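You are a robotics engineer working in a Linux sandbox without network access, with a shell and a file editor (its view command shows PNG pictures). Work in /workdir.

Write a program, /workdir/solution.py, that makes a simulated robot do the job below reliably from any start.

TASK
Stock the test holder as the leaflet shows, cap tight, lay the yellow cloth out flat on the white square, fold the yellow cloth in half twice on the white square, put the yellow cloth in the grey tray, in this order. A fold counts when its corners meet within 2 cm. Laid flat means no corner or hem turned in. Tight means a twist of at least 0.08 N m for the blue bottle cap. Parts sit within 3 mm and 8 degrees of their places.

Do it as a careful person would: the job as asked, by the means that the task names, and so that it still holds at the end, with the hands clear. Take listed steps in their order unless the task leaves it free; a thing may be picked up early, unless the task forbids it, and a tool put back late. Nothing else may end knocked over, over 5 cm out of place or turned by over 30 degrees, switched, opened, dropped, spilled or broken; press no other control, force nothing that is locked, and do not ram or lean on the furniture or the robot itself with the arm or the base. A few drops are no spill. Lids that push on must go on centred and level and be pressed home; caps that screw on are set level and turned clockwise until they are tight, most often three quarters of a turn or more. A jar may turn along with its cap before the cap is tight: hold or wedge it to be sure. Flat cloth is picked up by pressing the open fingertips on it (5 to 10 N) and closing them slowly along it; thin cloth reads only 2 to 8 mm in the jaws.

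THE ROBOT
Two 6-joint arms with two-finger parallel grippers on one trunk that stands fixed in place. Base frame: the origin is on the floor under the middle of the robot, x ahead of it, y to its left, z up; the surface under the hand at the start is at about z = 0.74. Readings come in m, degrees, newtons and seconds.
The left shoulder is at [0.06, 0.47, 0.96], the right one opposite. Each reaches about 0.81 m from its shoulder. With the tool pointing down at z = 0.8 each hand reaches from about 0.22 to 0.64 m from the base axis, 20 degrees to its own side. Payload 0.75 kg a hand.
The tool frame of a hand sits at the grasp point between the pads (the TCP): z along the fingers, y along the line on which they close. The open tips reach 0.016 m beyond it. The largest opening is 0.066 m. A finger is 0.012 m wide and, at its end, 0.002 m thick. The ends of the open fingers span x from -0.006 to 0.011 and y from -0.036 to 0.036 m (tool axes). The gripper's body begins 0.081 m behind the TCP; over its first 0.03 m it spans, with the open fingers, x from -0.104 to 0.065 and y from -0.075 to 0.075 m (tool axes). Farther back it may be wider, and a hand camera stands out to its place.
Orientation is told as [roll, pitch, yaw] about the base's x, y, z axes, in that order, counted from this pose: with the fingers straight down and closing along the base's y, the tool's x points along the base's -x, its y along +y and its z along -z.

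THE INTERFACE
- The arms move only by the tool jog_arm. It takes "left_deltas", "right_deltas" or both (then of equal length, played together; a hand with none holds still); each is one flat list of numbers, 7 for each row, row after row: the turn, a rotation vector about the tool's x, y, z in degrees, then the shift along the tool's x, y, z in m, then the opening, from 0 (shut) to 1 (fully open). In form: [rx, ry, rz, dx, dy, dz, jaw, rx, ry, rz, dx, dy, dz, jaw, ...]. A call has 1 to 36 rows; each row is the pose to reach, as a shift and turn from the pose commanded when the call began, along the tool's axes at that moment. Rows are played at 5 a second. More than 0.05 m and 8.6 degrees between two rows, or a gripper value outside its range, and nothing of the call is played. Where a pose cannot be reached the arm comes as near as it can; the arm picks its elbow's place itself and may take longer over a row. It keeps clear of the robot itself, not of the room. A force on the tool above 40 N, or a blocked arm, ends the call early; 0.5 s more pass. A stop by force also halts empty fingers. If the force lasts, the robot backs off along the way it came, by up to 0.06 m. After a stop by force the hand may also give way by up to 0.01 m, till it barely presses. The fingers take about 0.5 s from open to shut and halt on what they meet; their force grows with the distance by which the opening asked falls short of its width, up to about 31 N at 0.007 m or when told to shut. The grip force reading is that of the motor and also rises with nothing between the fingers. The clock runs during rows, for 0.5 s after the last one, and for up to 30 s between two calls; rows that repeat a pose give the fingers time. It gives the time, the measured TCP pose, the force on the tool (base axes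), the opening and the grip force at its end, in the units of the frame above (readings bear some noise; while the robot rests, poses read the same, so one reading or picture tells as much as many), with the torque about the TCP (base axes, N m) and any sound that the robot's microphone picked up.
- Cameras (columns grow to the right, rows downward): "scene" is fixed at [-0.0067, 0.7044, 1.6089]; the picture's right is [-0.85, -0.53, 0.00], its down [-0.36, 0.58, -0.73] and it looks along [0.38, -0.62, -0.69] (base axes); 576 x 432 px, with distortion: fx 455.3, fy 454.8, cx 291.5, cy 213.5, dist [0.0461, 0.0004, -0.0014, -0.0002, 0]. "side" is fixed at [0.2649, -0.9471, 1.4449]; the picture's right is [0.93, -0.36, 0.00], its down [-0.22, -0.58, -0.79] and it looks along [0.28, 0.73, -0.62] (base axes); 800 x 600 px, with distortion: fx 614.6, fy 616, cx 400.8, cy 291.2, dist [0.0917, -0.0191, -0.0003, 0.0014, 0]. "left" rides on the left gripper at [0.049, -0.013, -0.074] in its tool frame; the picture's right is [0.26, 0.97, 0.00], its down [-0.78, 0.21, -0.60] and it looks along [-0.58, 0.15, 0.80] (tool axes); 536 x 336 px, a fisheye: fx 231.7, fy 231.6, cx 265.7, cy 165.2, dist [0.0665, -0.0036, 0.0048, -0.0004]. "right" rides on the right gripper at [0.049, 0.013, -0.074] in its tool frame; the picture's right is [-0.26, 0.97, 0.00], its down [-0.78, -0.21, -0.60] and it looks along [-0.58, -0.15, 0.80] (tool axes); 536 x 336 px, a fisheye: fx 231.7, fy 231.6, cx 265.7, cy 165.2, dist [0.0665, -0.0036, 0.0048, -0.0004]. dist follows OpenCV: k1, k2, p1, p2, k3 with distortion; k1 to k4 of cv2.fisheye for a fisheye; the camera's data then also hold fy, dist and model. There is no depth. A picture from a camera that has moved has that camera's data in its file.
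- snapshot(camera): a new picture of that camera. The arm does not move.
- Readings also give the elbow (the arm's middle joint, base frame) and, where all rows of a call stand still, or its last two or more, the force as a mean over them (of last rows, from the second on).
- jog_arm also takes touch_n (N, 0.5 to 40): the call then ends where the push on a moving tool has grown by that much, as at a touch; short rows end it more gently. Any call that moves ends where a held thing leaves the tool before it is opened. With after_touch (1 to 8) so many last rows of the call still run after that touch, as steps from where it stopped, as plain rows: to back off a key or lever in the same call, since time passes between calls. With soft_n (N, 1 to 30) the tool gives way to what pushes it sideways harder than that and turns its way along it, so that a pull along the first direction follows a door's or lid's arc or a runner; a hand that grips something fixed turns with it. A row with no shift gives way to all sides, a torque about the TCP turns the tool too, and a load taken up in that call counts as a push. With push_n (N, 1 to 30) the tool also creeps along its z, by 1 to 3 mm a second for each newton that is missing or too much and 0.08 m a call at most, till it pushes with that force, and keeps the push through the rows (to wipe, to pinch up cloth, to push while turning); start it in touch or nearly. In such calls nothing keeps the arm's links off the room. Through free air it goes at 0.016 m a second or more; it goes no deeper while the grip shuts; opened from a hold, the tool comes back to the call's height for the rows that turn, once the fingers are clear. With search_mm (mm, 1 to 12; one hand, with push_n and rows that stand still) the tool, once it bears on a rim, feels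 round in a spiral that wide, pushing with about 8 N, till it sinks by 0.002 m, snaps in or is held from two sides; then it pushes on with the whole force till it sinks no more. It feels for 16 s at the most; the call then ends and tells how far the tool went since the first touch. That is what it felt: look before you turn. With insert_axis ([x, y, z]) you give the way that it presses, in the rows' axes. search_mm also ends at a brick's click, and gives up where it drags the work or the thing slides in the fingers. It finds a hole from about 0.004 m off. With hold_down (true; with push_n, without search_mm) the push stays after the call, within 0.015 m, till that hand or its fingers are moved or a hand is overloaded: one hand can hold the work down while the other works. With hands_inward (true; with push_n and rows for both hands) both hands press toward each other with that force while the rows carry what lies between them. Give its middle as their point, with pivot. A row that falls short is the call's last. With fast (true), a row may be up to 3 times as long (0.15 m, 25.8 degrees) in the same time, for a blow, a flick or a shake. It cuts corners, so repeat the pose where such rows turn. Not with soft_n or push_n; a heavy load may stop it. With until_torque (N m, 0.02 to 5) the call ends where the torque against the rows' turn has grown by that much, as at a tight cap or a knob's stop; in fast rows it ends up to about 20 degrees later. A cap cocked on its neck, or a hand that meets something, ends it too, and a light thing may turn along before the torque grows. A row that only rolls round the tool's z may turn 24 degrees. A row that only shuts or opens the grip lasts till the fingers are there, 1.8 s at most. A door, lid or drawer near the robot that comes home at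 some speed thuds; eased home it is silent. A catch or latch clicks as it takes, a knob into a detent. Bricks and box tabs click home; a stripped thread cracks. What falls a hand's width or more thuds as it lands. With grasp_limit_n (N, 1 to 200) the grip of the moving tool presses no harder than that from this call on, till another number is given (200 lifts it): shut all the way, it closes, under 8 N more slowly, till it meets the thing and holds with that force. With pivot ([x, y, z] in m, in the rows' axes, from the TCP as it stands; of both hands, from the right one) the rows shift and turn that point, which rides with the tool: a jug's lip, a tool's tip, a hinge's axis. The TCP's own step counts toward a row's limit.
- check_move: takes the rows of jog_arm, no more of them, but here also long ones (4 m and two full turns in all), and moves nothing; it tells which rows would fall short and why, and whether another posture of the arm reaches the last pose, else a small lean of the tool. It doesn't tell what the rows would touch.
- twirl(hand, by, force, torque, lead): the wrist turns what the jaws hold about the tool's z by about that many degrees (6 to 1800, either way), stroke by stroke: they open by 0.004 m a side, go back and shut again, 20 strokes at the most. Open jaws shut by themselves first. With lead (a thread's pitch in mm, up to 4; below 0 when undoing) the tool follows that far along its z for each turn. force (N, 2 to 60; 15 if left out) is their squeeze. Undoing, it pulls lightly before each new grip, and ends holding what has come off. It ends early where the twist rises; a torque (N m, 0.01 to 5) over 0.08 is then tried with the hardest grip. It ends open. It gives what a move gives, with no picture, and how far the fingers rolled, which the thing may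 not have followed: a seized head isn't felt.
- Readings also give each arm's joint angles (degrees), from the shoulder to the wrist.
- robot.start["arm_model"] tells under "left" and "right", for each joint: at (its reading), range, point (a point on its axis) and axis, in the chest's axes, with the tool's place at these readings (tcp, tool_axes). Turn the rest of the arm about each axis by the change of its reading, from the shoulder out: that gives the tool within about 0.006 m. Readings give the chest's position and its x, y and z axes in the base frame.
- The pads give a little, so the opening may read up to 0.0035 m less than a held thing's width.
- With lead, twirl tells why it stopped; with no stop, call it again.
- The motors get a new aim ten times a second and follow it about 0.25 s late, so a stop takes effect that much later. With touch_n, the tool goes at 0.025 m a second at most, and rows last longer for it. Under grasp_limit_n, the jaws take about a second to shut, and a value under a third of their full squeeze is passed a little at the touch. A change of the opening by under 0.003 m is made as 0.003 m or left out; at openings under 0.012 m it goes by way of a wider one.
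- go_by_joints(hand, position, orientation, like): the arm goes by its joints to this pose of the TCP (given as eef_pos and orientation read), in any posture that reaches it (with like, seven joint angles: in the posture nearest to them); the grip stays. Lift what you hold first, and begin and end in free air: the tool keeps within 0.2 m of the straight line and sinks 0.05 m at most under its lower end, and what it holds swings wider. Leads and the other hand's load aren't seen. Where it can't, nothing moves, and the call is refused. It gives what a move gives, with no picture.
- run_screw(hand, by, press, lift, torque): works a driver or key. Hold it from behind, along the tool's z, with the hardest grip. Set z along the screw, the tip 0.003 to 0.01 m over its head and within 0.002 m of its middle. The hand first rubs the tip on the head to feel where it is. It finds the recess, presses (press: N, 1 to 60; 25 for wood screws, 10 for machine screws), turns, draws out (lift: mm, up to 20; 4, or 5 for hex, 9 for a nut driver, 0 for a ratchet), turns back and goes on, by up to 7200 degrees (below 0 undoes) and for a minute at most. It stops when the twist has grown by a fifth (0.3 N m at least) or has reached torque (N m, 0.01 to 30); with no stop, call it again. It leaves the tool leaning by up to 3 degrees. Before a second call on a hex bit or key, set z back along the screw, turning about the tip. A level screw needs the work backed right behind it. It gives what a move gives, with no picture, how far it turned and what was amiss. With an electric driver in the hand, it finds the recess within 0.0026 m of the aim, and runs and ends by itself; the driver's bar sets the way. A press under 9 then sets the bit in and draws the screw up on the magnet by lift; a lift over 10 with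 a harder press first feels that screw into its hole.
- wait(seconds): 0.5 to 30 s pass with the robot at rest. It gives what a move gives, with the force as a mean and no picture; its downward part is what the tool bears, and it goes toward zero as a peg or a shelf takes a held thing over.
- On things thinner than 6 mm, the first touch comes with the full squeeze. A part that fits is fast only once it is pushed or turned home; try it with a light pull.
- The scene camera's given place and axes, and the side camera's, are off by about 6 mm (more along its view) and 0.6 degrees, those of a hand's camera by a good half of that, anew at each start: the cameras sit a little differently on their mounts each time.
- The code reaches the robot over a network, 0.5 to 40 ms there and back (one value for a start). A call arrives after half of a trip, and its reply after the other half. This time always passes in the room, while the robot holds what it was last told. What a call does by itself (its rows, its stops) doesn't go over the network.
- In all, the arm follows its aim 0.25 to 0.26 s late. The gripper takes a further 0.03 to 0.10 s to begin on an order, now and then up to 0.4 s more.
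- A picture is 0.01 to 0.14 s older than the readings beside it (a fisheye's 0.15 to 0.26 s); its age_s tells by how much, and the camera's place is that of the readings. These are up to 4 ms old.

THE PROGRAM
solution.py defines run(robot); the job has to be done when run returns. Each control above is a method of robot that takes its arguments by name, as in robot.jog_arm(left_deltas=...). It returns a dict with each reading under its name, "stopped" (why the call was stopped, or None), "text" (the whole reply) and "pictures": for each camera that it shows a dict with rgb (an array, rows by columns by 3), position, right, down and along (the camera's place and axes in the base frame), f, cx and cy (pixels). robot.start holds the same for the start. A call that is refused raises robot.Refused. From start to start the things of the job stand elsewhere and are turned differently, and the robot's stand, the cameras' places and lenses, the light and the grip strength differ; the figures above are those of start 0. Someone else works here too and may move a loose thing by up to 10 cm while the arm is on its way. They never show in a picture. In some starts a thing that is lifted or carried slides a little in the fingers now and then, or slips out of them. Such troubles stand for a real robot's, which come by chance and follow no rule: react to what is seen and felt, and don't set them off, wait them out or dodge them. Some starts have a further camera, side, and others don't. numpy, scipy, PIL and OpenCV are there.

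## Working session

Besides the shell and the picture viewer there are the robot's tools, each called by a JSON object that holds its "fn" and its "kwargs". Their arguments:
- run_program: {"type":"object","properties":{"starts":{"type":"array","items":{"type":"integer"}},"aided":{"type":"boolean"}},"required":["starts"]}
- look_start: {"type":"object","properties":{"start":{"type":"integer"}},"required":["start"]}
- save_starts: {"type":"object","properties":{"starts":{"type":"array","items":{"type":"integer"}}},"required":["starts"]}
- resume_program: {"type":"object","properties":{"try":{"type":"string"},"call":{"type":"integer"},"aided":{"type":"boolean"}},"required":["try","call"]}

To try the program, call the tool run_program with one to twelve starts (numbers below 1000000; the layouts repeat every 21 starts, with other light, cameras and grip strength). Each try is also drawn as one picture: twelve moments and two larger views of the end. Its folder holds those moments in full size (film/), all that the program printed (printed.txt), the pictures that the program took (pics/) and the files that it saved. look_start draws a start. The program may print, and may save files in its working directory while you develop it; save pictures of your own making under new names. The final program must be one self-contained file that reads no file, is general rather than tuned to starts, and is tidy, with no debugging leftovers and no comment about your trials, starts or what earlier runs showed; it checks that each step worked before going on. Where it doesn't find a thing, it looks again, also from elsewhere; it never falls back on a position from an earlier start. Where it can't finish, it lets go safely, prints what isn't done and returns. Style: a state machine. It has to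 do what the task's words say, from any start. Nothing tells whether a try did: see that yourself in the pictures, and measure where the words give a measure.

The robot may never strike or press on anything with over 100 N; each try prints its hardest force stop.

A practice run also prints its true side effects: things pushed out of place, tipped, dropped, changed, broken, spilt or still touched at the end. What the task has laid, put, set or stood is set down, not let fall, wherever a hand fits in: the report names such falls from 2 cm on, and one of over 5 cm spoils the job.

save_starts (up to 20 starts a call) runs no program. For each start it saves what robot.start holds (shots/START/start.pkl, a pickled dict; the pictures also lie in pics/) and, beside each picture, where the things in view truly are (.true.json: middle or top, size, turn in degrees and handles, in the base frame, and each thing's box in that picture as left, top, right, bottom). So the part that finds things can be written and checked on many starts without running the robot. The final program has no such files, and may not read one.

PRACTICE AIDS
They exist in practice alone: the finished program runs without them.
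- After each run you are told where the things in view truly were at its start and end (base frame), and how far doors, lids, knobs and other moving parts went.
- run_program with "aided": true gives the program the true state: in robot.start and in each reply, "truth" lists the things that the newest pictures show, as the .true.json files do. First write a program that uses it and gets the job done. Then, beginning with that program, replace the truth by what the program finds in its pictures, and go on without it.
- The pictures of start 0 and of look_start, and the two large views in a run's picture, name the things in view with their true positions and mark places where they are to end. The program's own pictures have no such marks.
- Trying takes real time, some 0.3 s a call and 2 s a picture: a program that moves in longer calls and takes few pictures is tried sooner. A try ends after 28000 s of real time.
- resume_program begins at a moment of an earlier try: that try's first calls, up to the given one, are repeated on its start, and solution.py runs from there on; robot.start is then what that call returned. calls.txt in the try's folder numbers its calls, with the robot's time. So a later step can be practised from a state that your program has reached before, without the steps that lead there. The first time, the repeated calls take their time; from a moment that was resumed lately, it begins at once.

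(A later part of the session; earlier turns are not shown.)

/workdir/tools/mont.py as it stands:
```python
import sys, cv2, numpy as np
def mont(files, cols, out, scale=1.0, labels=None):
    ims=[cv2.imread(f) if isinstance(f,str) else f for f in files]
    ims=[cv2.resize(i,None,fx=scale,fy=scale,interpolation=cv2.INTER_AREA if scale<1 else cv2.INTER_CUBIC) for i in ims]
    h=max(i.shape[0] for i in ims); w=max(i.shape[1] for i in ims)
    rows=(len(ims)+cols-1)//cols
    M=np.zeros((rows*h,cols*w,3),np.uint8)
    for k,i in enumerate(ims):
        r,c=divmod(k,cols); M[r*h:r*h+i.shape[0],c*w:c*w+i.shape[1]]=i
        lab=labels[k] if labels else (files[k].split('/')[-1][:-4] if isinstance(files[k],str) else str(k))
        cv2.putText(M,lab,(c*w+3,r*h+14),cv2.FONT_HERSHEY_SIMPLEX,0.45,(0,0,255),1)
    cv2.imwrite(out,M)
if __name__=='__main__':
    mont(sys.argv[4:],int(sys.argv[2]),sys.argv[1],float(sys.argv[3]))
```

View /workdir/view/a.png

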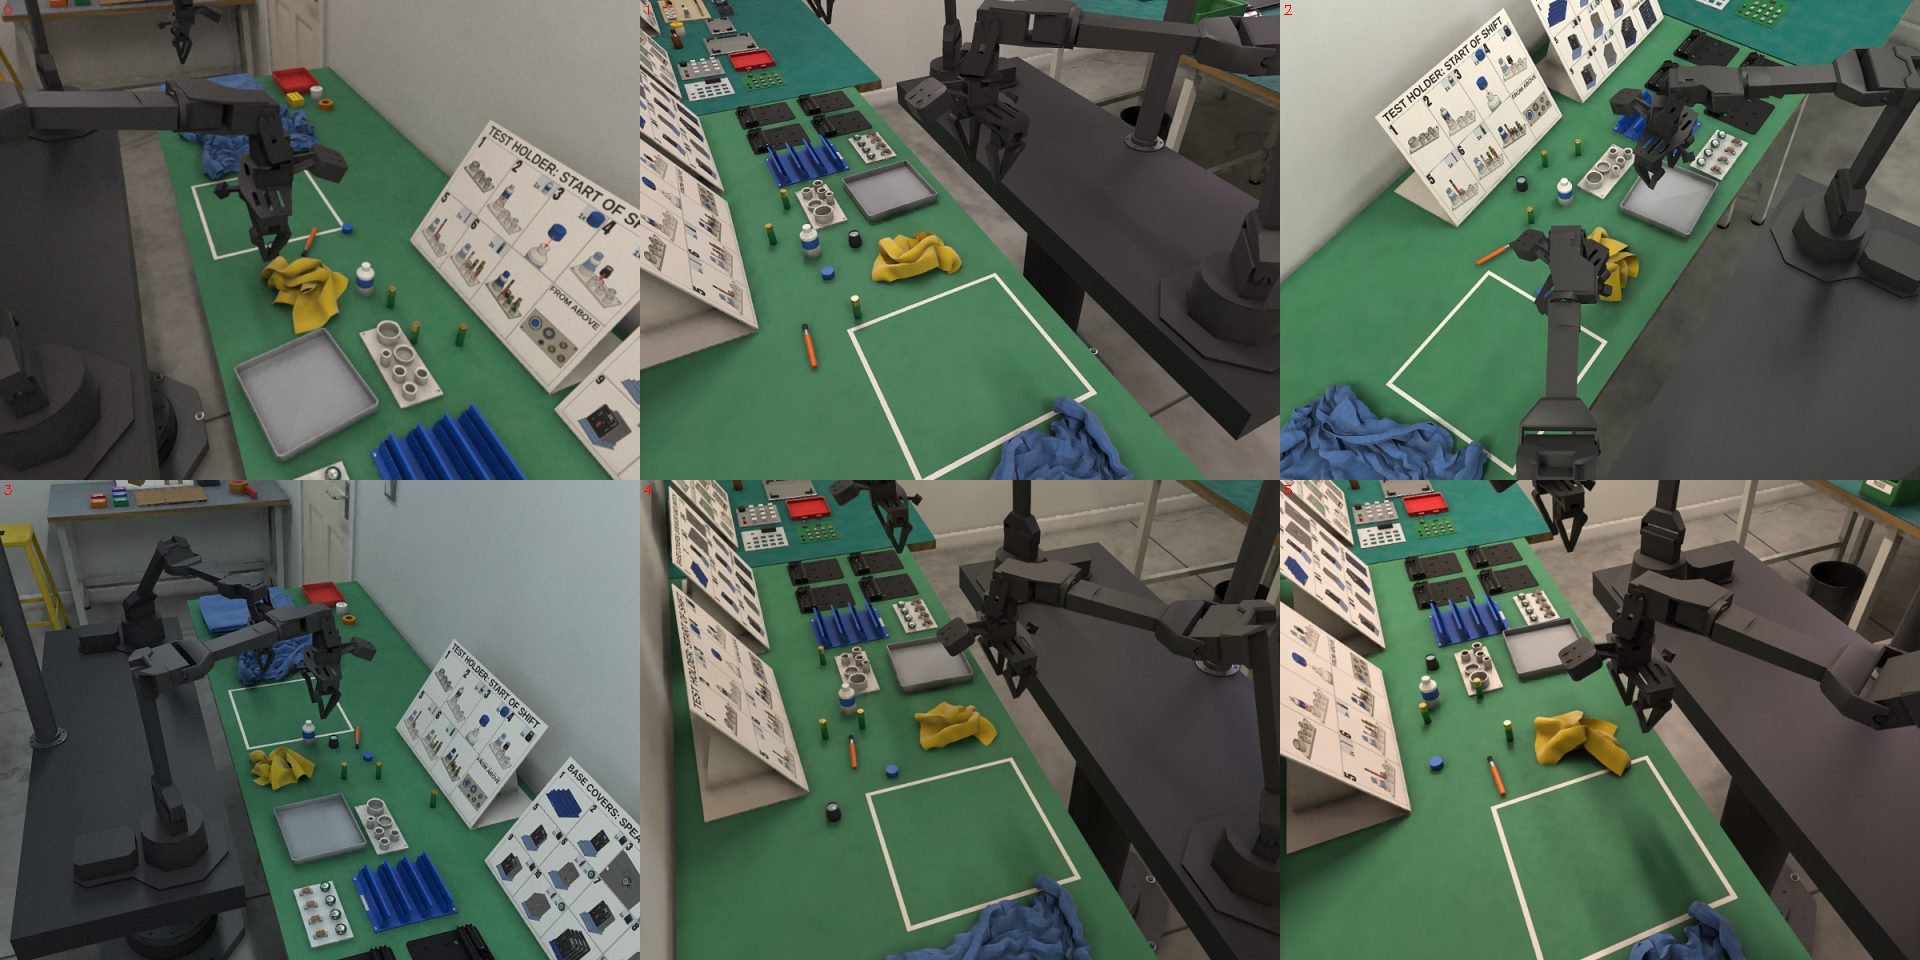

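View /workdir/view/b.png

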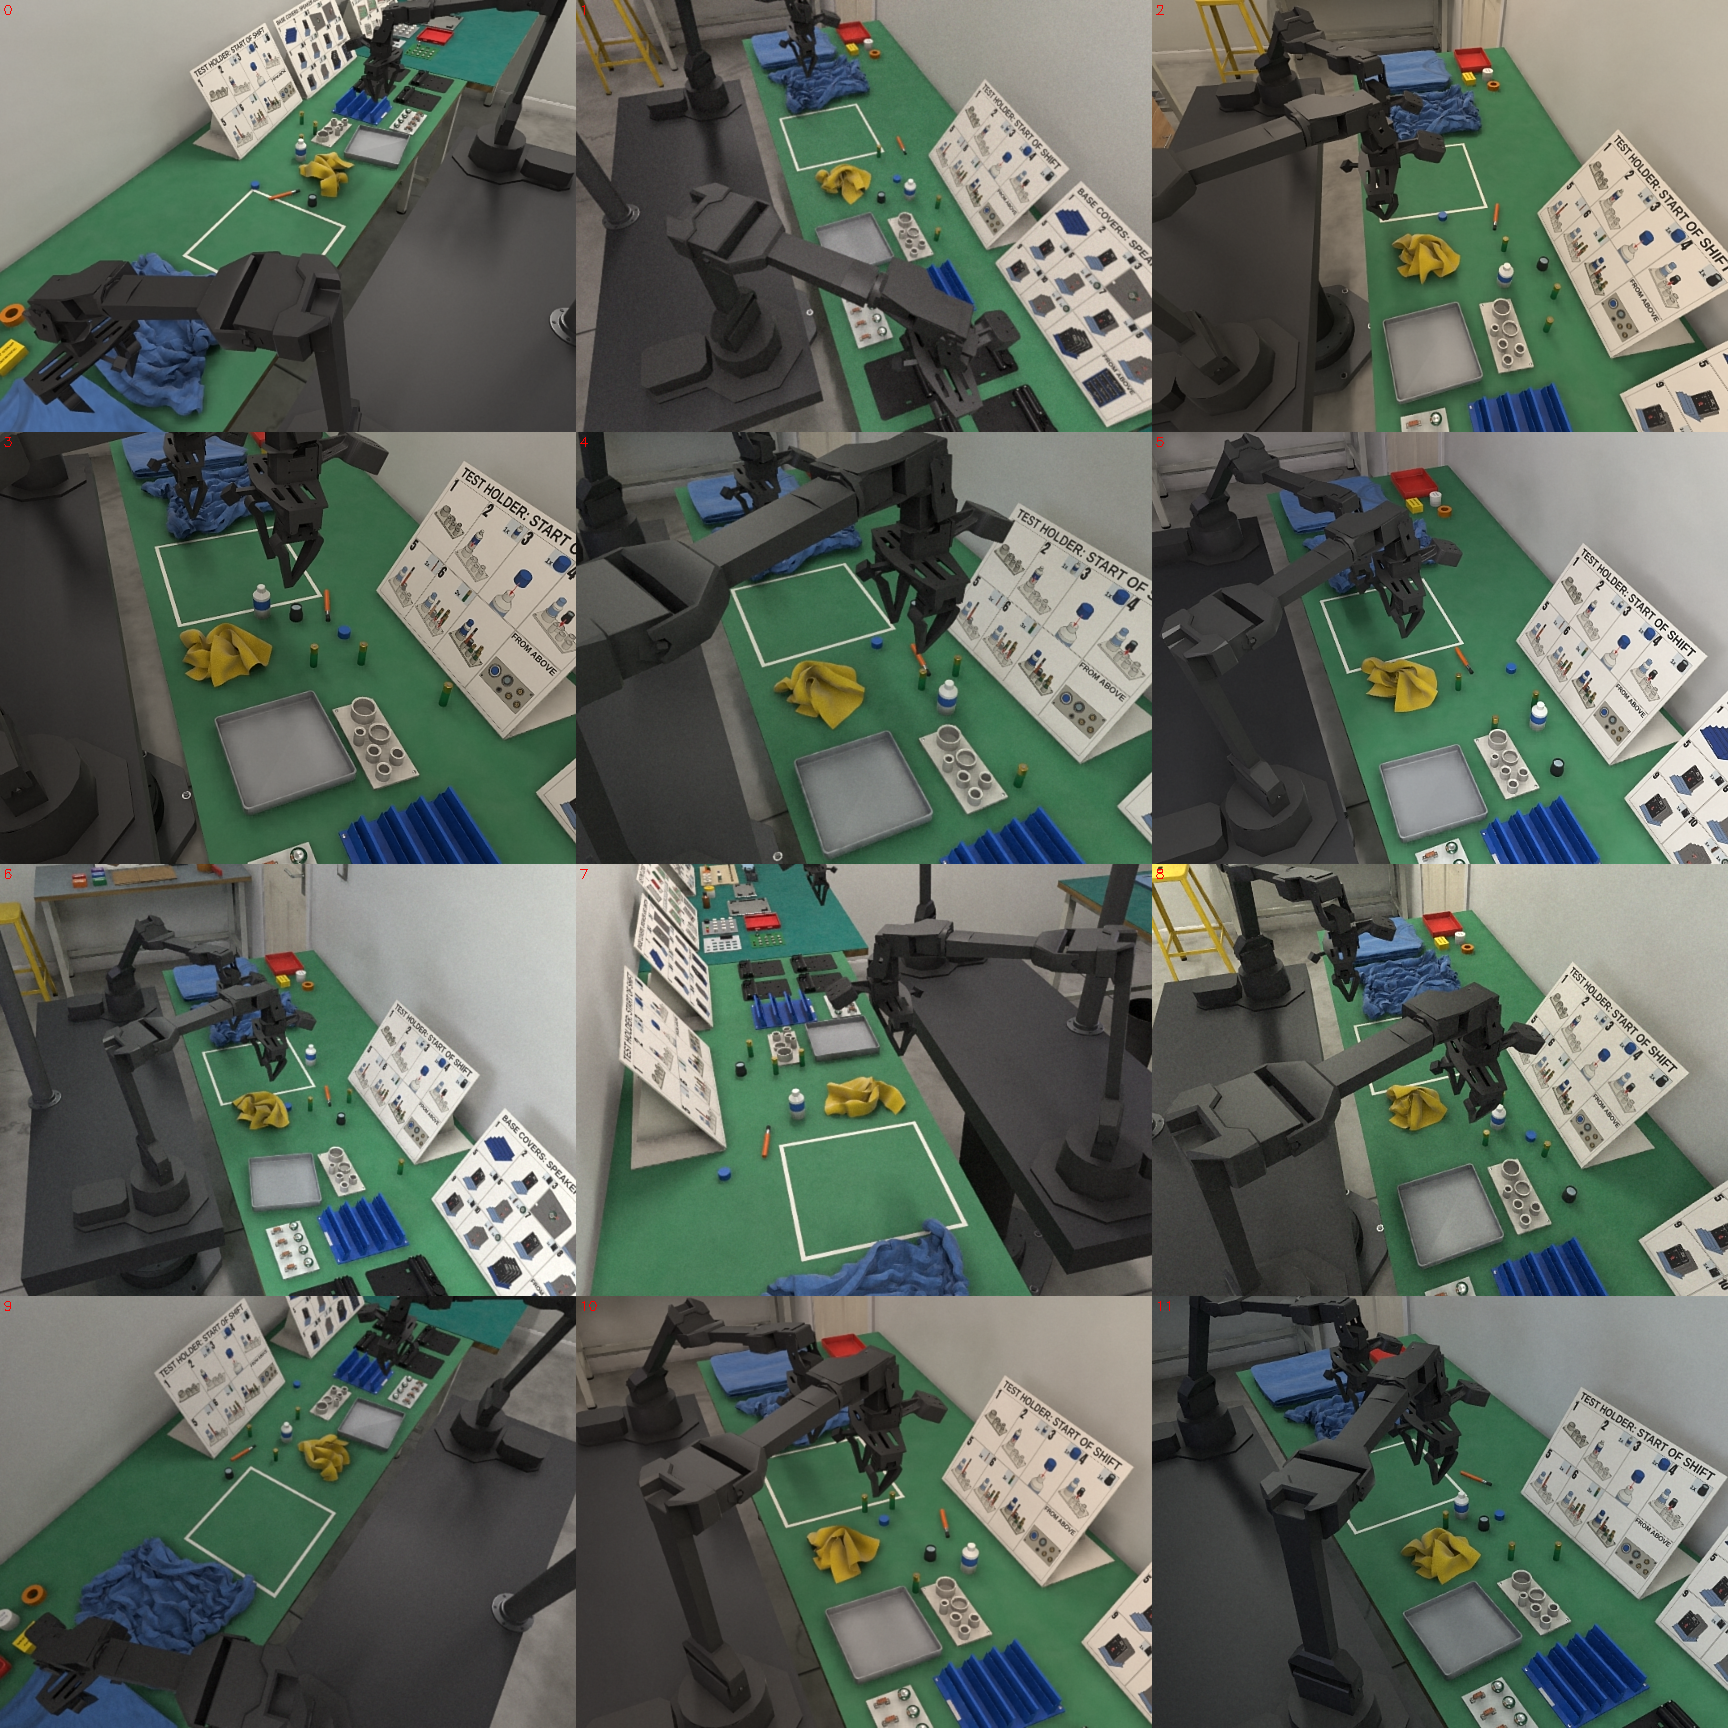

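```bash
cd /workdir; python3 - <<'E'
import sys; sys.path.insert(0,'tools')
from mont import mont
import cv2
a=cv2.imread('shots/0/pics/000_side.png')[140:500,500:800]
b=cv2.imread('shots/2/pics/000_side.png')[0:290,100:370]
a=cv2.resize(a,None,fx=3,fy=3,interpolation=cv2.INTER_CUBIC)
b=cv2.resize(b,None,fx=3.6,fy=3.6,interpolation=cv2.INTER_CUBIC)
mont([a,b],2,'view/a.png')
E
python3 - <<'E'
import json
for i in range(40):
    T={}
    for c in ['scene','side','left','right']:
        for t in json.load(open(f'/workdir/shots/{i}/pics/000_{c}.true.json'))['things']:
            p=t.get('centre',t.get('top'))
            T[(t['name'],tuple(p))]=t
    o=[]
    for (n,p),t in sorted(T.items()):
        if n=='white square' or (n=='grey tray' and 'centre' in t) or 'brush' in n: o.append(f"{n.split()[-1]} {p[0]:.3f},{p[1]:.3f} yaw {t['yaw']}")
        if 'cloth' in n: o.append(f"cloth {p[0]:.2f},{p[1]:.2f} open {t['lies_open']} top {t['top_z']}")
    print(i,'; '.join(o))
E
```

```text
0 tray 0.405,-0.491 yaw -81.0; brush 0.541,-0.136 yaw 144.0; square 0.485,0.040 yaw -90.0; cloth 0.48,-0.27 open 0.3 top 0.798
1 brush 0.658,0.141 yaw 175.0; square 0.435,0.290 yaw -90.0; cloth 0.41,0.03 open 0.28 top 0.799
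2 tray 0.409,-0.452 yaw -85.0; brush 0.652,-0.107 yaw 159.0; square 0.485,0.090 yaw -90.0; cloth 0.43,-0.21 open 0.27 top 0.797
3 tray 0.382,-0.415 yaw -89.0; brush 0.586,-0.102 yaw 160.0; square 0.435,0.090 yaw -90.0; cloth 0.34,-0.18 open 0.27 top 0.789
4 tray 0.351,-0.321 yaw -92.0; brush 0.590,-0.083 yaw 173.0; square 0.435,0.190 yaw -90.0; cloth 0.36,-0.08 open 0.28 top 0.8
5 tray 0.355,-0.458 yaw -93.0; brush 0.564,-0.127 yaw -179.0; square 0.435,0.090 yaw -90.0; cloth 0.39,-0.14 open 0.32 top 0.804
6 tray 0.368,-0.437 yaw -101.0; brush 0.608,-0.128 yaw 167.0; square 0.435,0.090 yaw -90.0; cloth 0.39,-0.14 open 0.29 top 0.794
7 brush 0.615,0.121 yaw 168.0; square 0.435,0.290 yaw -90.0; cloth 0.37,0.03 open 0.32 top 0.793
8 tray 0.369,-0.341 yaw -89.0; brush 0.614,0.062 yaw 151.0; square 0.435,0.190 yaw -90.0; cloth 0.37,-0.04 open 0.25 top 0.806
9 tray 0.357,-0.426 yaw -83.0; brush 0.639,-0.094 yaw 164.0; square 0.435,0.090 yaw -90.0; cloth 0.41,-0.22 open 0.31 top 0.798
10 tray 0.365,-0.345 yaw -90.0; brush 0.633,-0.099 yaw 160.0; square 0.435,0.190 yaw -90.0; cloth 0.36,-0.09 open 0.26 top 0.795
11 tray 0.358,-0.337 yaw -88.0; brush 0.644,0.083 yaw -154.0; square 0.435,0.190 yaw -90.0; cloth 0.42,-0.13 open 0.27 top 0.794
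12 tray 0.344,-0.216 yaw -89.0; brush 0.618,0.092 yaw -144.0; square 0.435,0.290 yaw -90.0; cloth 0.33,-0.00 open 0.28 top 0.801
13 tray 0.359,-0.455 yaw -92.0; brush 0.621,-0.130 yaw 144.0; square 0.435,0.090 yaw -90.0; cloth 0.33,-0.18 open 0.28 top 0.797
14 tray 0.366,-0.241 yaw -96.0; brush 0.630,0.132 yaw 143.0; square 0.435,0.290 yaw -90.0; cloth 0.37,-0.02 open 0.28 top 0.798
15 brush 0.664,0.160 yaw -149.0; square 0.435,0.290 yaw -90.0; cloth 0.35,-0.02 open 0.29 top 0.798
16 tray 0.366,-0.378 yaw -86.0; brush 0.526,-0.176 yaw -163.0; square 0.435,0.140 yaw -90.0; cloth 0.42,-0.12 open 0.34 top 0.797
17 tray 0.341,-0.456 yaw -91.0; brush 0.579,-0.196 yaw -164.0; square 0.435,0.090 yaw -90.0; cloth 0.33,-0.18 open 0.26 top 0.802
18 tray 0.348,-0.413 yaw -88.0; brush 0.666,-0.169 yaw 165.0; square 0.435,0.090 yaw -90.0; cloth 0.36,-0.22 open 0.29 top 0.798
19 tray 0.380,-0.338 yaw -96.0; brush 0.560,-0.006 yaw -159.0; square 0.435,0.190 yaw -90.0; cloth 0.37,-0.10 open 0.37 top 0.796
20 tray 0.346,-0.416 yaw -87.0; brush 0.651,-0.118 yaw -173.0; square 0.435,0.090 yaw -90.0; cloth 0.34,-0.18 open 0.28 top 0.796
21 tray 0.406,-0.491 yaw -81.0; brush 0.541,-0.136 yaw 144.0; square 0.485,0.040 yaw -90.0; cloth 0.48,-0.27 open 0.3 top 0.798
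22 brush 0.658,0.141 yaw 175.0; square 0.435,0.290 yaw -90.0; cloth 0.41,0.03 open 0.28 top 0.799
23 tray 0.409,-0.452 yaw -85.0; brush 0.652,-0.107 yaw 159.0; square 0.485,0.090 yaw -90.0; cloth 0.43,-0.21 open 0.27 top 0.797
24 tray 0.382,-0.415 yaw -89.0; brush 0.586,-0.102 yaw 160.0; square 0.435,0.090 yaw -90.0; cloth 0.34,-0.18 open 0.27 top 0.789
25 tray 0.351,-0.321 yaw -92.0; brush 0.590,-0.082 yaw 173.0; square 0.435,0.190 yaw -90.0; cloth 0.36,-0.08 open 0.28 top 0.8
26 tray 0.355,-0.458 yaw -93.0; brush 0.564,-0.127 yaw -179.0; square 0.435,0.090 yaw -90.0; cloth 0.39,-0.14 open 0.32 top 0.804
27 tray 0.368,-0.437 yaw -101.0; brush 0.608,-0.128 yaw 167.0; square 0.435,0.090 yaw -90.0; cloth 0.39,-0.14 open 0.29 top 0.794
28 tray 0.369,-0.245 yaw -90.0; brush 0.615,0.121 yaw 168.0; square 0.435,0.290 yaw -90.0; cloth 0.37,0.03 open 0.32 top 0.793
29 tray 0.369,-0.341 yaw -89.0; brush 0.614,0.062 yaw 151.0; square 0.435,0.190 yaw -90.0; cloth 0.37,-0.04 open 0.25 top 0.806
30 tray 0.357,-0.426 yaw -83.0; brush 0.639,-0.094 yaw 164.0; square 0.435,0.090 yaw -90.0; cloth 0.41,-0.22 open 0.31 top 0.798
31 tray 0.365,-0.345 yaw -90.0; brush 0.633,-0.099 yaw 160.0; square 0.435,0.190 yaw -90.0; cloth 0.36,-0.09 open 0.26 top 0.795
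32 tray 0.358,-0.337 yaw -88.0; brush 0.644,0.083 yaw -154.0; square 0.435,0.190 yaw -90.0; cloth 0.42,-0.13 open 0.27 top 0.794
33 tray 0.344,-0.216 yaw -89.0; brush 0.618,0.092 yaw -144.0; square 0.435,0.290 yaw -90.0; cloth 0.33,-0.00 open 0.28 top 0.801
34 tray 0.359,-0.455 yaw -92.0; brush 0.621,-0.130 yaw 144.0; square 0.435,0.090 yaw -90.0; cloth 0.33,-0.18 open 0.28 top 0.797
35 tray 0.366,-0.241 yaw -96.0; brush 0.630,0.132 yaw 143.0; square 0.435,0.290 yaw -90.0; cloth 0.37,-0.02 open 0.28 top 0.798
36 tray 0.370,-0.237 yaw -96.0; brush 0.664,0.160 yaw -149.0; square 0.435,0.290 yaw -90.0; cloth 0.35,-0.02 open 0.29 top 0.798
37 tray 0.366,-0.378 yaw -86.0; brush 0.526,-0.176 yaw -163.0; square 0.435,0.140 yaw -90.0; cloth 0.42,-0.12 open 0.34 top 0.797
38 tray 0.341,-0.456 yaw -91.0; brush 0.579,-0.196 yaw -164.0; square 0.435,0.090 yaw -90.0; cloth 0.33,-0.18 open 0.26 top 0.802
39 tray 0.348,-0.413 yaw -88.0; brush 0.666,-0.169 yaw 165.0; square 0.435,0.090 yaw -90.0; cloth 0.36,-0.22 open 0.29 top 0.798
```

View /workdir/view/a.png

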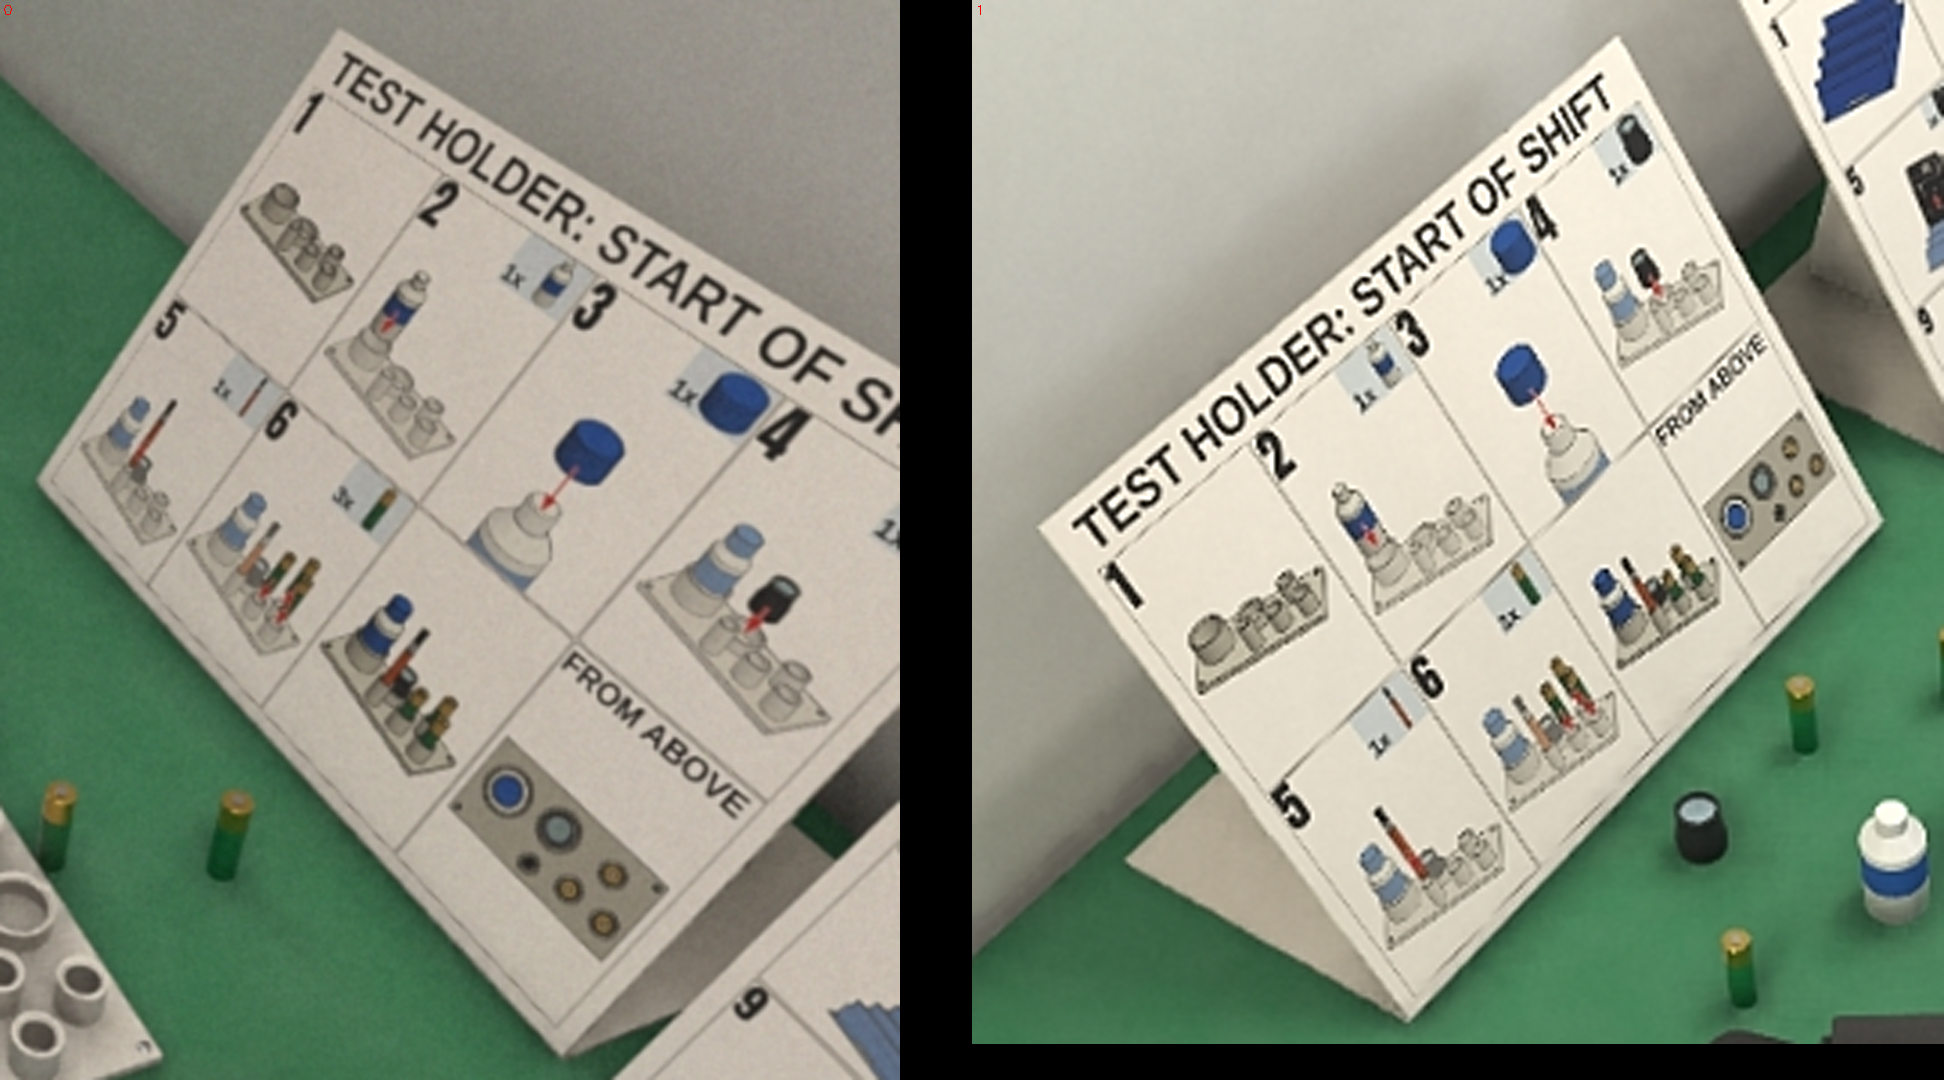

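```bash
cd /workdir; cat > solution.py <<'E'
import numpy as np, time, pickle, os
def run(robot):
    print(os.getcwd())
    print([k for k in dir(robot) if not k.startswith('_')])
    s=robot.start
    print(s.keys())
    def show(tag,r):
        print('---',tag,[k for k in r.keys() if k not in s.keys()], list(r.get('pictures',{})))
        print(r['text'])
    t=time.time()
    r=robot.go_by_joints(hand='right',position=[0.50,-0.49,0.90],orientation=[0,0,0]); show('gbj',r)
    r=robot.snapshot(camera='right'); show('snap',r)
    print(r.get('truth'))
    r=robot.jog_arm(right_deltas=[0,0,0,0,0,0.03,1.0]); show('jog',r)
    r=robot.check_move(right_deltas=[0,0,0,-0.3,0,0.0,1.0]); print(r)
    r=robot.jog_arm(right_deltas=[0,0,0,0,0,0.0,0.0]); show('jog',r)
    r=robot.snapshot(camera='right')
    r=robot.snapshot(camera='side')
    r=robot.go_by_joints(hand='right',position=[0.66,-0.40,0.93],orientation=[0,-35,0]); show('gbj',r)
    r=robot.snapshot(camera='right')
    r=robot.snapshot(camera='side')
    r=robot.wait(seconds=1); show('wait',r)
    print(time.time()-t)
E
```

```text
(no output)
```

{"fn": "run_program", "kwargs": {"starts": [0], "aided": true}}

```text
start 0: the program ran to its end; ended at 6 s after 11 calls; force stops 0; side effects: none; picture: runs/003_start0/film.png
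truly, at the start (base frame, m): cleaner bottle middle [0.593, -0.317, 0.776], turned -40.0 degrees; black loupe middle [0.453, -0.145, 0.755], turned -119.0 degrees; orange brush middle [0.541, -0.136, 0.745], turned 144.0 degrees; green test cell middle [0.695, -0.495, 0.765], turned -111.0 degrees; green test cell middle [0.622, -0.463, 0.765], turned 171.0 degrees; green test cell middle [0.623, -0.372, 0.765], turned 175.0 degrees; blue bottle cap middle [0.637, -0.125, 0.747], turned -19.0 degrees; yellow cloth middle [0.479, -0.274, 0.762], its own corners [[0.45, -0.193, 0.741], [0.409, -0.285, 0.741], [0.429, -0.374, 0.742], [0.56, -0.272, 0.741]], 30% lying open; white square top [0.485, 0.04, 0.74], turned -90.0 degrees; grey tray top [0.405, -0.491, 0.743], turned -81.0 degrees; folded blue t-shirt middle [0.504, 0.686, 0.769], turned -89.0 degrees; grey tray middle [0.405, -0.491, 0.751], turned -81.0 degrees; blue t-shirt middle [0.555, 0.367, 0.757], its own corners (two of the hem, then the upper outer ends) [[0.4, 0.189, 0.767], [0.652, 0.311, 0.796], [0.694, 0.36, 0.799], [0.354, 0.491, 0.744]], the middle of its top edge [0.637, 0.487, 0.757], 30% lying open; silver power switch middle [0.355, -0.636, 0.757], turned -90.0 degrees; green safe speaker middle [0.397, -0.636, 0.756], turned -90.0 degrees; silver power switch middle [0.355, -0.672, 0.757], turned -90.0 degrees
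truly, at the end (base frame, m): cleaner bottle middle [0.593, -0.317, 0.776], turned -40.0 degrees; black loupe middle [0.453, -0.145, 0.755], turned -119.0 degrees; orange brush middle [0.541, -0.136, 0.745], turned 144.0 degrees; green test cell middle [0.695, -0.495, 0.765], turned -111.0 degrees; green test cell middle [0.622, -0.463, 0.765], turned 171.0 degrees; green test cell middle [0.623, -0.372, 0.765], turned 175.0 degrees; blue bottle cap middle [0.637, -0.125, 0.747], turned -19.0 degrees; yellow cloth middle [0.479, -0.274, 0.762], its own corners [[0.45, -0.193, 0.741], [0.409, -0.285, 0.741], [0.429, -0.374, 0.742], [0.56, -0.272, 0.741]], 30% lying open; white square top [0.485, 0.04, 0.74], turned -90.0 degrees; grey tray top [0.405, -0.491, 0.743], turned -81.0 degrees; leaflet middle [0.858, -0.417, 0.873], turned -88.0 degrees; folded blue t-shirt middle [0.504, 0.686, 0.769], turned -89.0 degrees; folded blue t-shirt middle [0.509, 0.692, 0.75], turned -91.0 degrees; grey tray middle [0.405, -0.491, 0.751], turned -81.0 degrees; blue t-shirt middle [0.555, 0.367, 0.757], its own corners (two of the hem, then the upper outer ends) [[0.4, 0.189, 0.767], [0.652, 0.311, 0.796], [0.694, 0.36, 0.799], [0.354, 0.491, 0.744]], the middle of its top edge [0.637, 0.487, 0.757], 30% lying open; green safe speaker middle [0.397, -0.636, 0.756], turned -90.0 degrees
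4]}], 'pictures': {}}
--- jog ['left_mean force', 'right_mean force', "right joints allow a turn about the tool's z of"] []
t: 3.1
left_eef_pos: [0.4052, 0.5755, 0.9476]
left_orientation: [-0.6, 1.4, 0.2]
left_wrist_force: [-0.9, -1.3, -1.2]
left_mean force: [-1.1, -0.75, -0.79]
left_torque: [0.02, -0.04, 0.03]
left_opening: 0.0659
left_gripper_force: 0.1
left_joint angles: [-17.1, 5.0, 0.0, 105.7, 0.1, 70.8, -17.0]
left_elbow: [0.142, 0.495, 1.2539]
right_eef_pos: [0.4975, -0.4888, 0.8656]
right_orientation: [0.0, 0.8, 0.1]
right_wrist_force: [-0.4, -0.1, 1.6]
right_mean force: [-0.27, 0.36, 1.91]
right_torque: [-0.02, -0.05, 0.01]
right_opening: 0.0
right_gripper_force: 24.2
right_joint angles: [-2.4, 24.2, 0.0, 94.4, -0.1, 62.2, -2.5]
right_elbow: [0.2371, -0.478, 1.2092]
right joints allow a turn about the tool's z of: [170.0, -170.0]
chest position: [-0.0001, 0.0001, 0.9599]
chest axes: [[1.0, 0.0, 0.0], [0.0, 1.0, 0.0], [0.0, 0.0, 1.0]]
--- gbj [] []
t: 4.3
left_eef_pos: [0.4052, 0.5755, 0.9477]
left_orientation: [-0.6, 1.4, 0.2]
left_wrist_force: [-1.4, -1.0, -0.6]
left_torque: [0.03, -0.06, 0.05]
left_opening: 0.0659
left_gripper_force: 0.0
left_joint angles: [-17.1, 5.0, 0.0, 105.7, 0.1, 70.8, -17.0]
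left_elbow: [0.142, 0.495, 1.2539]
right_eef_pos: [0.6532, -0.4005, 0.9165]
right_orientation: [-0.5, -33.1, 0.3]
right_wrist_force: [-9.0, -1.3, -0.1]
right_torque: [-0.01, 0.04, 0.05]
right_opening: 0.0
right_gripper_force: 24.3
right_joint angles: [8.3, 31.3, 0.0, 78.4, -7.8, 37.8, 12.9]
right_elbow: [0.265, -0.44, 1.185]
chest position: [-0.0001, 0.0001, 0.9599]
chest axes: [[1.0, 0.0, 0.0], [0.0, 1.0, 0.0], [0.0, 0.0, 1.0]]
--- wait ['left_mean force', 'right_mean force'] []
t: 5.9
left_eef_pos: [0.4052, 0.5755, 0.9477]
left_orientation: [-0.6, 1.4, 0.2]
left_wrist_force: [-1.1, -0.3, -1.3]
left_mean force: [-1.29, -0.6, -0.28]
left_torque: [0.04, -0.03, 0.03]
left_opening: 0.0659
left_gripper_force: 0.1
left_joint angles: [-17.1, 5.1, 0.0, 105.7, 0.2, 70.8, -17.0]
left_elbow: [0.142, 0.495, 1.2539]
right_eef_pos: [0.6545, -0.4006, 0.9173]
right_orientation: [-0.5, -33.3, 0.3]
right_wrist_force: [-8.7, -1.2, 0.1]
right_mean force: [-8.92, -1.66, 0.11]
right_torque: [-0.02, -0.01, 0.04]
right_opening: 0.0
right_gripper_force: 24.4
right_joint angles: [8.3, 31.4, 0.0, 78.1, -7.9, 37.8, 12.9]
right_elbow: [0.265, -0.44, 1.185]
chest position: [-0.0001, 0.0001, 0.9599]
chest axes: [[1.0, 0.0, 0.0], [0.0, 1.0, 0.0], [0.0, 0.0, 1.0]]
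13.16116738319397
```

```bash
cd /workdir; ls -R runs/003_start0 | head -60; cat runs/003_start0/calls.txt; cut -c1-600 runs/003_start0/printed.txt | head -100
```

```text
runs/003_start0:
calls.txt
film
film.png
pics
printed.txt
solution.py

runs/003_start0/film:
00_0s.png
01_0s.png
02_0s.png
03_6s.png
04_6s.png
05_6s.png
06_6s.png
07_6s.png
08_6s.png
09_6s.png
10_6s.png
11_6s.png

runs/003_start0/pics:
000_left.json
000_left.png
000_right.json
000_right.png
000_scene.json
000_scene.png
000_side.json
000_side.png
002_right.json
002_right.png
006_right.json
006_right.png
007_side.json
007_side.png
009_right.json
009_right.png
010_side.json
010_side.png
1 1.2 s go_by_joints
2 1.2 s snapshot
3 2.0 s jog_arm
4 2.0 s check_move
5 3.1 s jog_arm
6 3.1 s snapshot
7 3.1 s snapshot
8 4.3 s go_by_joints
9 4.3 s snapshot
10 4.4 s snapshot
11 5.9 s wait
/workdir/runs/003_start0
['Refused', 'start']
dict_keys(['stopped', 'text', 't', 'left_eef_pos', 'left_orientation', 'left_wrist_force', 'left_torque', 'left_opening', 'left_gripper_force', 'left_joint angles', 'left_elbow', 'right_eef_pos', 'right_orientation', 'right_wrist_force', 'right_torque', 'right_opening', 'right_gripper_force', 'right_joint angles', 'right_elbow', 'chest position', 'chest axes', 'truth', 'pictures', 'arm_model'])
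--- gbj [] []
t: 1.2
left_eef_pos: [0.4051, 0.5754, 0.9475]
left_orientation: [-0.6, 1.4, 0.2]
left_wrist_force: [-1.7, -1.2, -0.9]
left_torque: [0.1, -0.08, 0.03]
left_opening: 0.0659
left_gripper_force: 0.0
left_joint angles: [-17.1, 5.0, 0.0, 105.7, 0.1, 70.8, -16.9]
left_elbow: [0.142, 0.495, 1.2539]
right_eef_pos: [0.4937, -0.4891, 0.8925]
right_orientation: [-0.2, 1.5, -0.4]
right_wrist_force: [-7.2, 1.0, 0.3]
right_torque: [0.04, 0.07, -0.09]
right_opening: 0.0659
right_gripper_force: 0.1
right_joint angles: [-2.4, 21.8, 0.0, 92.8, -0.3, 67.0, -2.0]
right_elbow: [0.2261, -0.4771, 1.217]
chest position: [-0.0001, 0.0001, 0.9599]
chest axes: [[1.0, 0.0, 0.0], [0.0, 1.0, 0.0], [0.0, 0.0, 1.0]]
--- snap ['taken'] ['right']
taken
[{'name': 'cleaner bottle', 'centre': [0.593, -0.317, 0.776], 'size': [0.034, 0.034, 0.072], 'yaw': -40.0, 'tilt': 0, 'foot_top_z': [0.74, 0.812]}, {'name': 'black loupe', 'centre': [0.453, -0.145, 0.755], 'size': [0.028, 0.028, 0.03], 'yaw': -119.0, 'tilt': 0, 'foot_top_z': [0.74, 0.77]}, {'name': 'orange brush', 'centre': [0.541, -0.136, 0.745], 'size': [0.01, 0.01, 0.096], 'yaw': 144.0, 'tilt': 90, 'foot_top_z': [0.739, 0.751]}, {'name': 'green test cell', 'centre': [0.695, -0.495, 0.765], 'size': [0.014, 0.014, 0.05], 'yaw': -111.0, 'tilt': 0, 'foot_top_z': [0.74, 0.79]}, {'name': 'green t
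--- jog ["right joints allow a turn about the tool's z of"] []
t: 2.0
left_eef_pos: [0.4051, 0.5754, 0.9476]
left_orientation: [-0.6, 1.4, 0.2]
left_wrist_force: [-0.8, -1.4, -1.6]
left_torque: [0.04, -0.08, -0.01]
left_opening: 0.0659
left_gripper_force: 0.0
left_joint angles: [-17.1, 5.0, 0.0, 105.7, 0.1, 70.8, -17.0]
left_elbow: [0.142, 0.495, 1.2539]
right_eef_pos: [0.498, -0.4897, 0.867]
right_orientation: [-0.2, 0.6, -0.4]
right_wrist_force: [1.2, 0.7, 2.3]
right_torque: [0.01, -0.02, -0.07]
right_opening: 0.0659
right_gripper_force: 0.0
right_joint angles: [-2.4, 24.1, 0.0, 94.3, -0.3, 62.3, -2.0]
right_elbow: [0.2371, -0.478, 1.21]
right joints allow a turn about the tool's z of: [170.0, -170.0]
chest position: [-0.0001, 0.0001, 0.9599]
chest axes: [[1.0, 0.0, 0.0], [0.0, 1.0, 0.0], [0.0, 0.0, 1.0]]
{'stopped': None, 'text': 'right hand would fall short: row 1 (row 1: joint 2 at its end (1 is at the shoulder); short by 0.145 m and 0.0 degrees; no clear posture reaches the last pose from here)', 'right hand would fall short': 'row 1 (row 1: joint 2 at its end (1 is at the shoulder); short by 0.145 m and 0.0 degrees; no clear posture reaches the last pose from here)', 'truth': [{'name': 'cleaner bottle', 'centre': [0.593, -0.317, 0.776], 'size': [0.034, 0.034, 0.072], 'yaw': -40.0, 'tilt': 0, 'foot_top_z': [0.74, 0.812]}, {'name': 'black loupe', 'centre': [0.453, -0.145, 0.755], 'size': [0.
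--- jog ['left_mean force', 'right_mean force', "right joints allow a turn about the tool's z of"] []
t: 3.1
left_eef_pos: [0.4052, 0.5755, 0.9476]
left_orientation: [-0.6, 1.4, 0.2]
left_wrist_force: [-0.9, -1.3, -1.2]
left_mean force: [-1.1, -0.75, -0.79]
left_torque: [0.02, -0.04, 0.03]
left_opening: 0.0659
left_gripper_force: 0.1
left_joint angles: [-17.1, 5.0, 0.0, 105.7, 0.1, 70.8, -17.0]
left_elbow: [0.142, 0.495, 1.2539]
right_eef_pos: [0.4975, -0.4888, 0.8656]
right_orientation: [0.0, 0.8, 0.1]
right_wrist_force: [-0.4, -0.1, 1.6]
right_mean force: [-0.27, 0.36, 1.91]
right_torque: [-0.02, -0.05, 0.01]
right_opening: 0.0
right_gripper_force: 24.2
right_joint angles: [-2.4, 24.2, 0.0, 94.4, -0.1, 62.2, -2.5]
right_elbow: [0.2371, -0.478, 1.2092]
right joints allow a turn about the tool's z of: [170.0, -170.0]
chest position: [-0.0001, 0.0001, 0.9599]
chest axes: [[1.0, 0.0, 0.0], [0.0, 1.0, 0.0], [0.0, 0.0, 1.0]]
--- gbj [] []
t: 4.3
left_eef_pos: [0.4052, 0.5755, 0.9477]
left_orientation: [-0.6, 1.4, 0.2]
left_wrist_force: [-1.4, -1.0, -0.6]
left_torque: [0.03, -0.06, 0.05]
left_opening: 0.0659
left_gripper_force: 0.0
left_joint angles: [-17.1, 5.0, 0.0, 105.7, 0.1, 70.8, -17.0]
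left_elbow: [0.142, 0.495, 1.2539]
right_eef_pos: [0.6532, -0.4005, 0.9165]
right_orientation: [-0.5, -33.1, 0.3]
right_wrist_force: [-9.0, -1.3, -0.1]
right_torque: [-0.01, 0.04, 0.05]
right_opening: 0.0
right_gripper_force: 24.3
right_joint angles: [8.3, 31.3, 0.0, 78.4, -7.8, 37.8, 12.9]
right_elbow: [0.265, -0.44, 1.185]
chest position: [-0.0001, 0.0001, 0.9599]
chest axes: [[1.0, 0.0, 0.0], [0.0, 1.0, 0.0], [0.0, 0.0, 1.0]]
--- wait ['left_mean force', 'right_mean force'] []
t: 5.9
left_eef_pos: [0.4052, 0.5755, 0.9477]
left_orientation: [-0.6, 1.4, 0.2]
left_wrist_force: [-1.1, -0.3, -1.3]
left_mean force: [-1.29, -0.6, -0.28]
left_torque: [0.04, -0.03, 0.03]
left_opening: 0.0659
left_gripper_force: 0.1
```

```bash
cd /workdir; python3 tools/mont.py view/a.png 2 1.7 runs/003_start0/pics/002_right.png runs/003_start0/pics/006_right.png runs/003_start0/pics/009_right.png; python3 - <<'E'
import cv2,sys
sys.path.insert(0,'tools')
from mont import mont
a=cv2.imread('runs/003_start0/pics/007_side.png')[200:560,250:650]
b=cv2.imread('runs/003_start0/pics/010_side.png')[100:460,300:700]
mont([a,b],2,'view/b.png',2.2)
E
```

```text
(no output)
```

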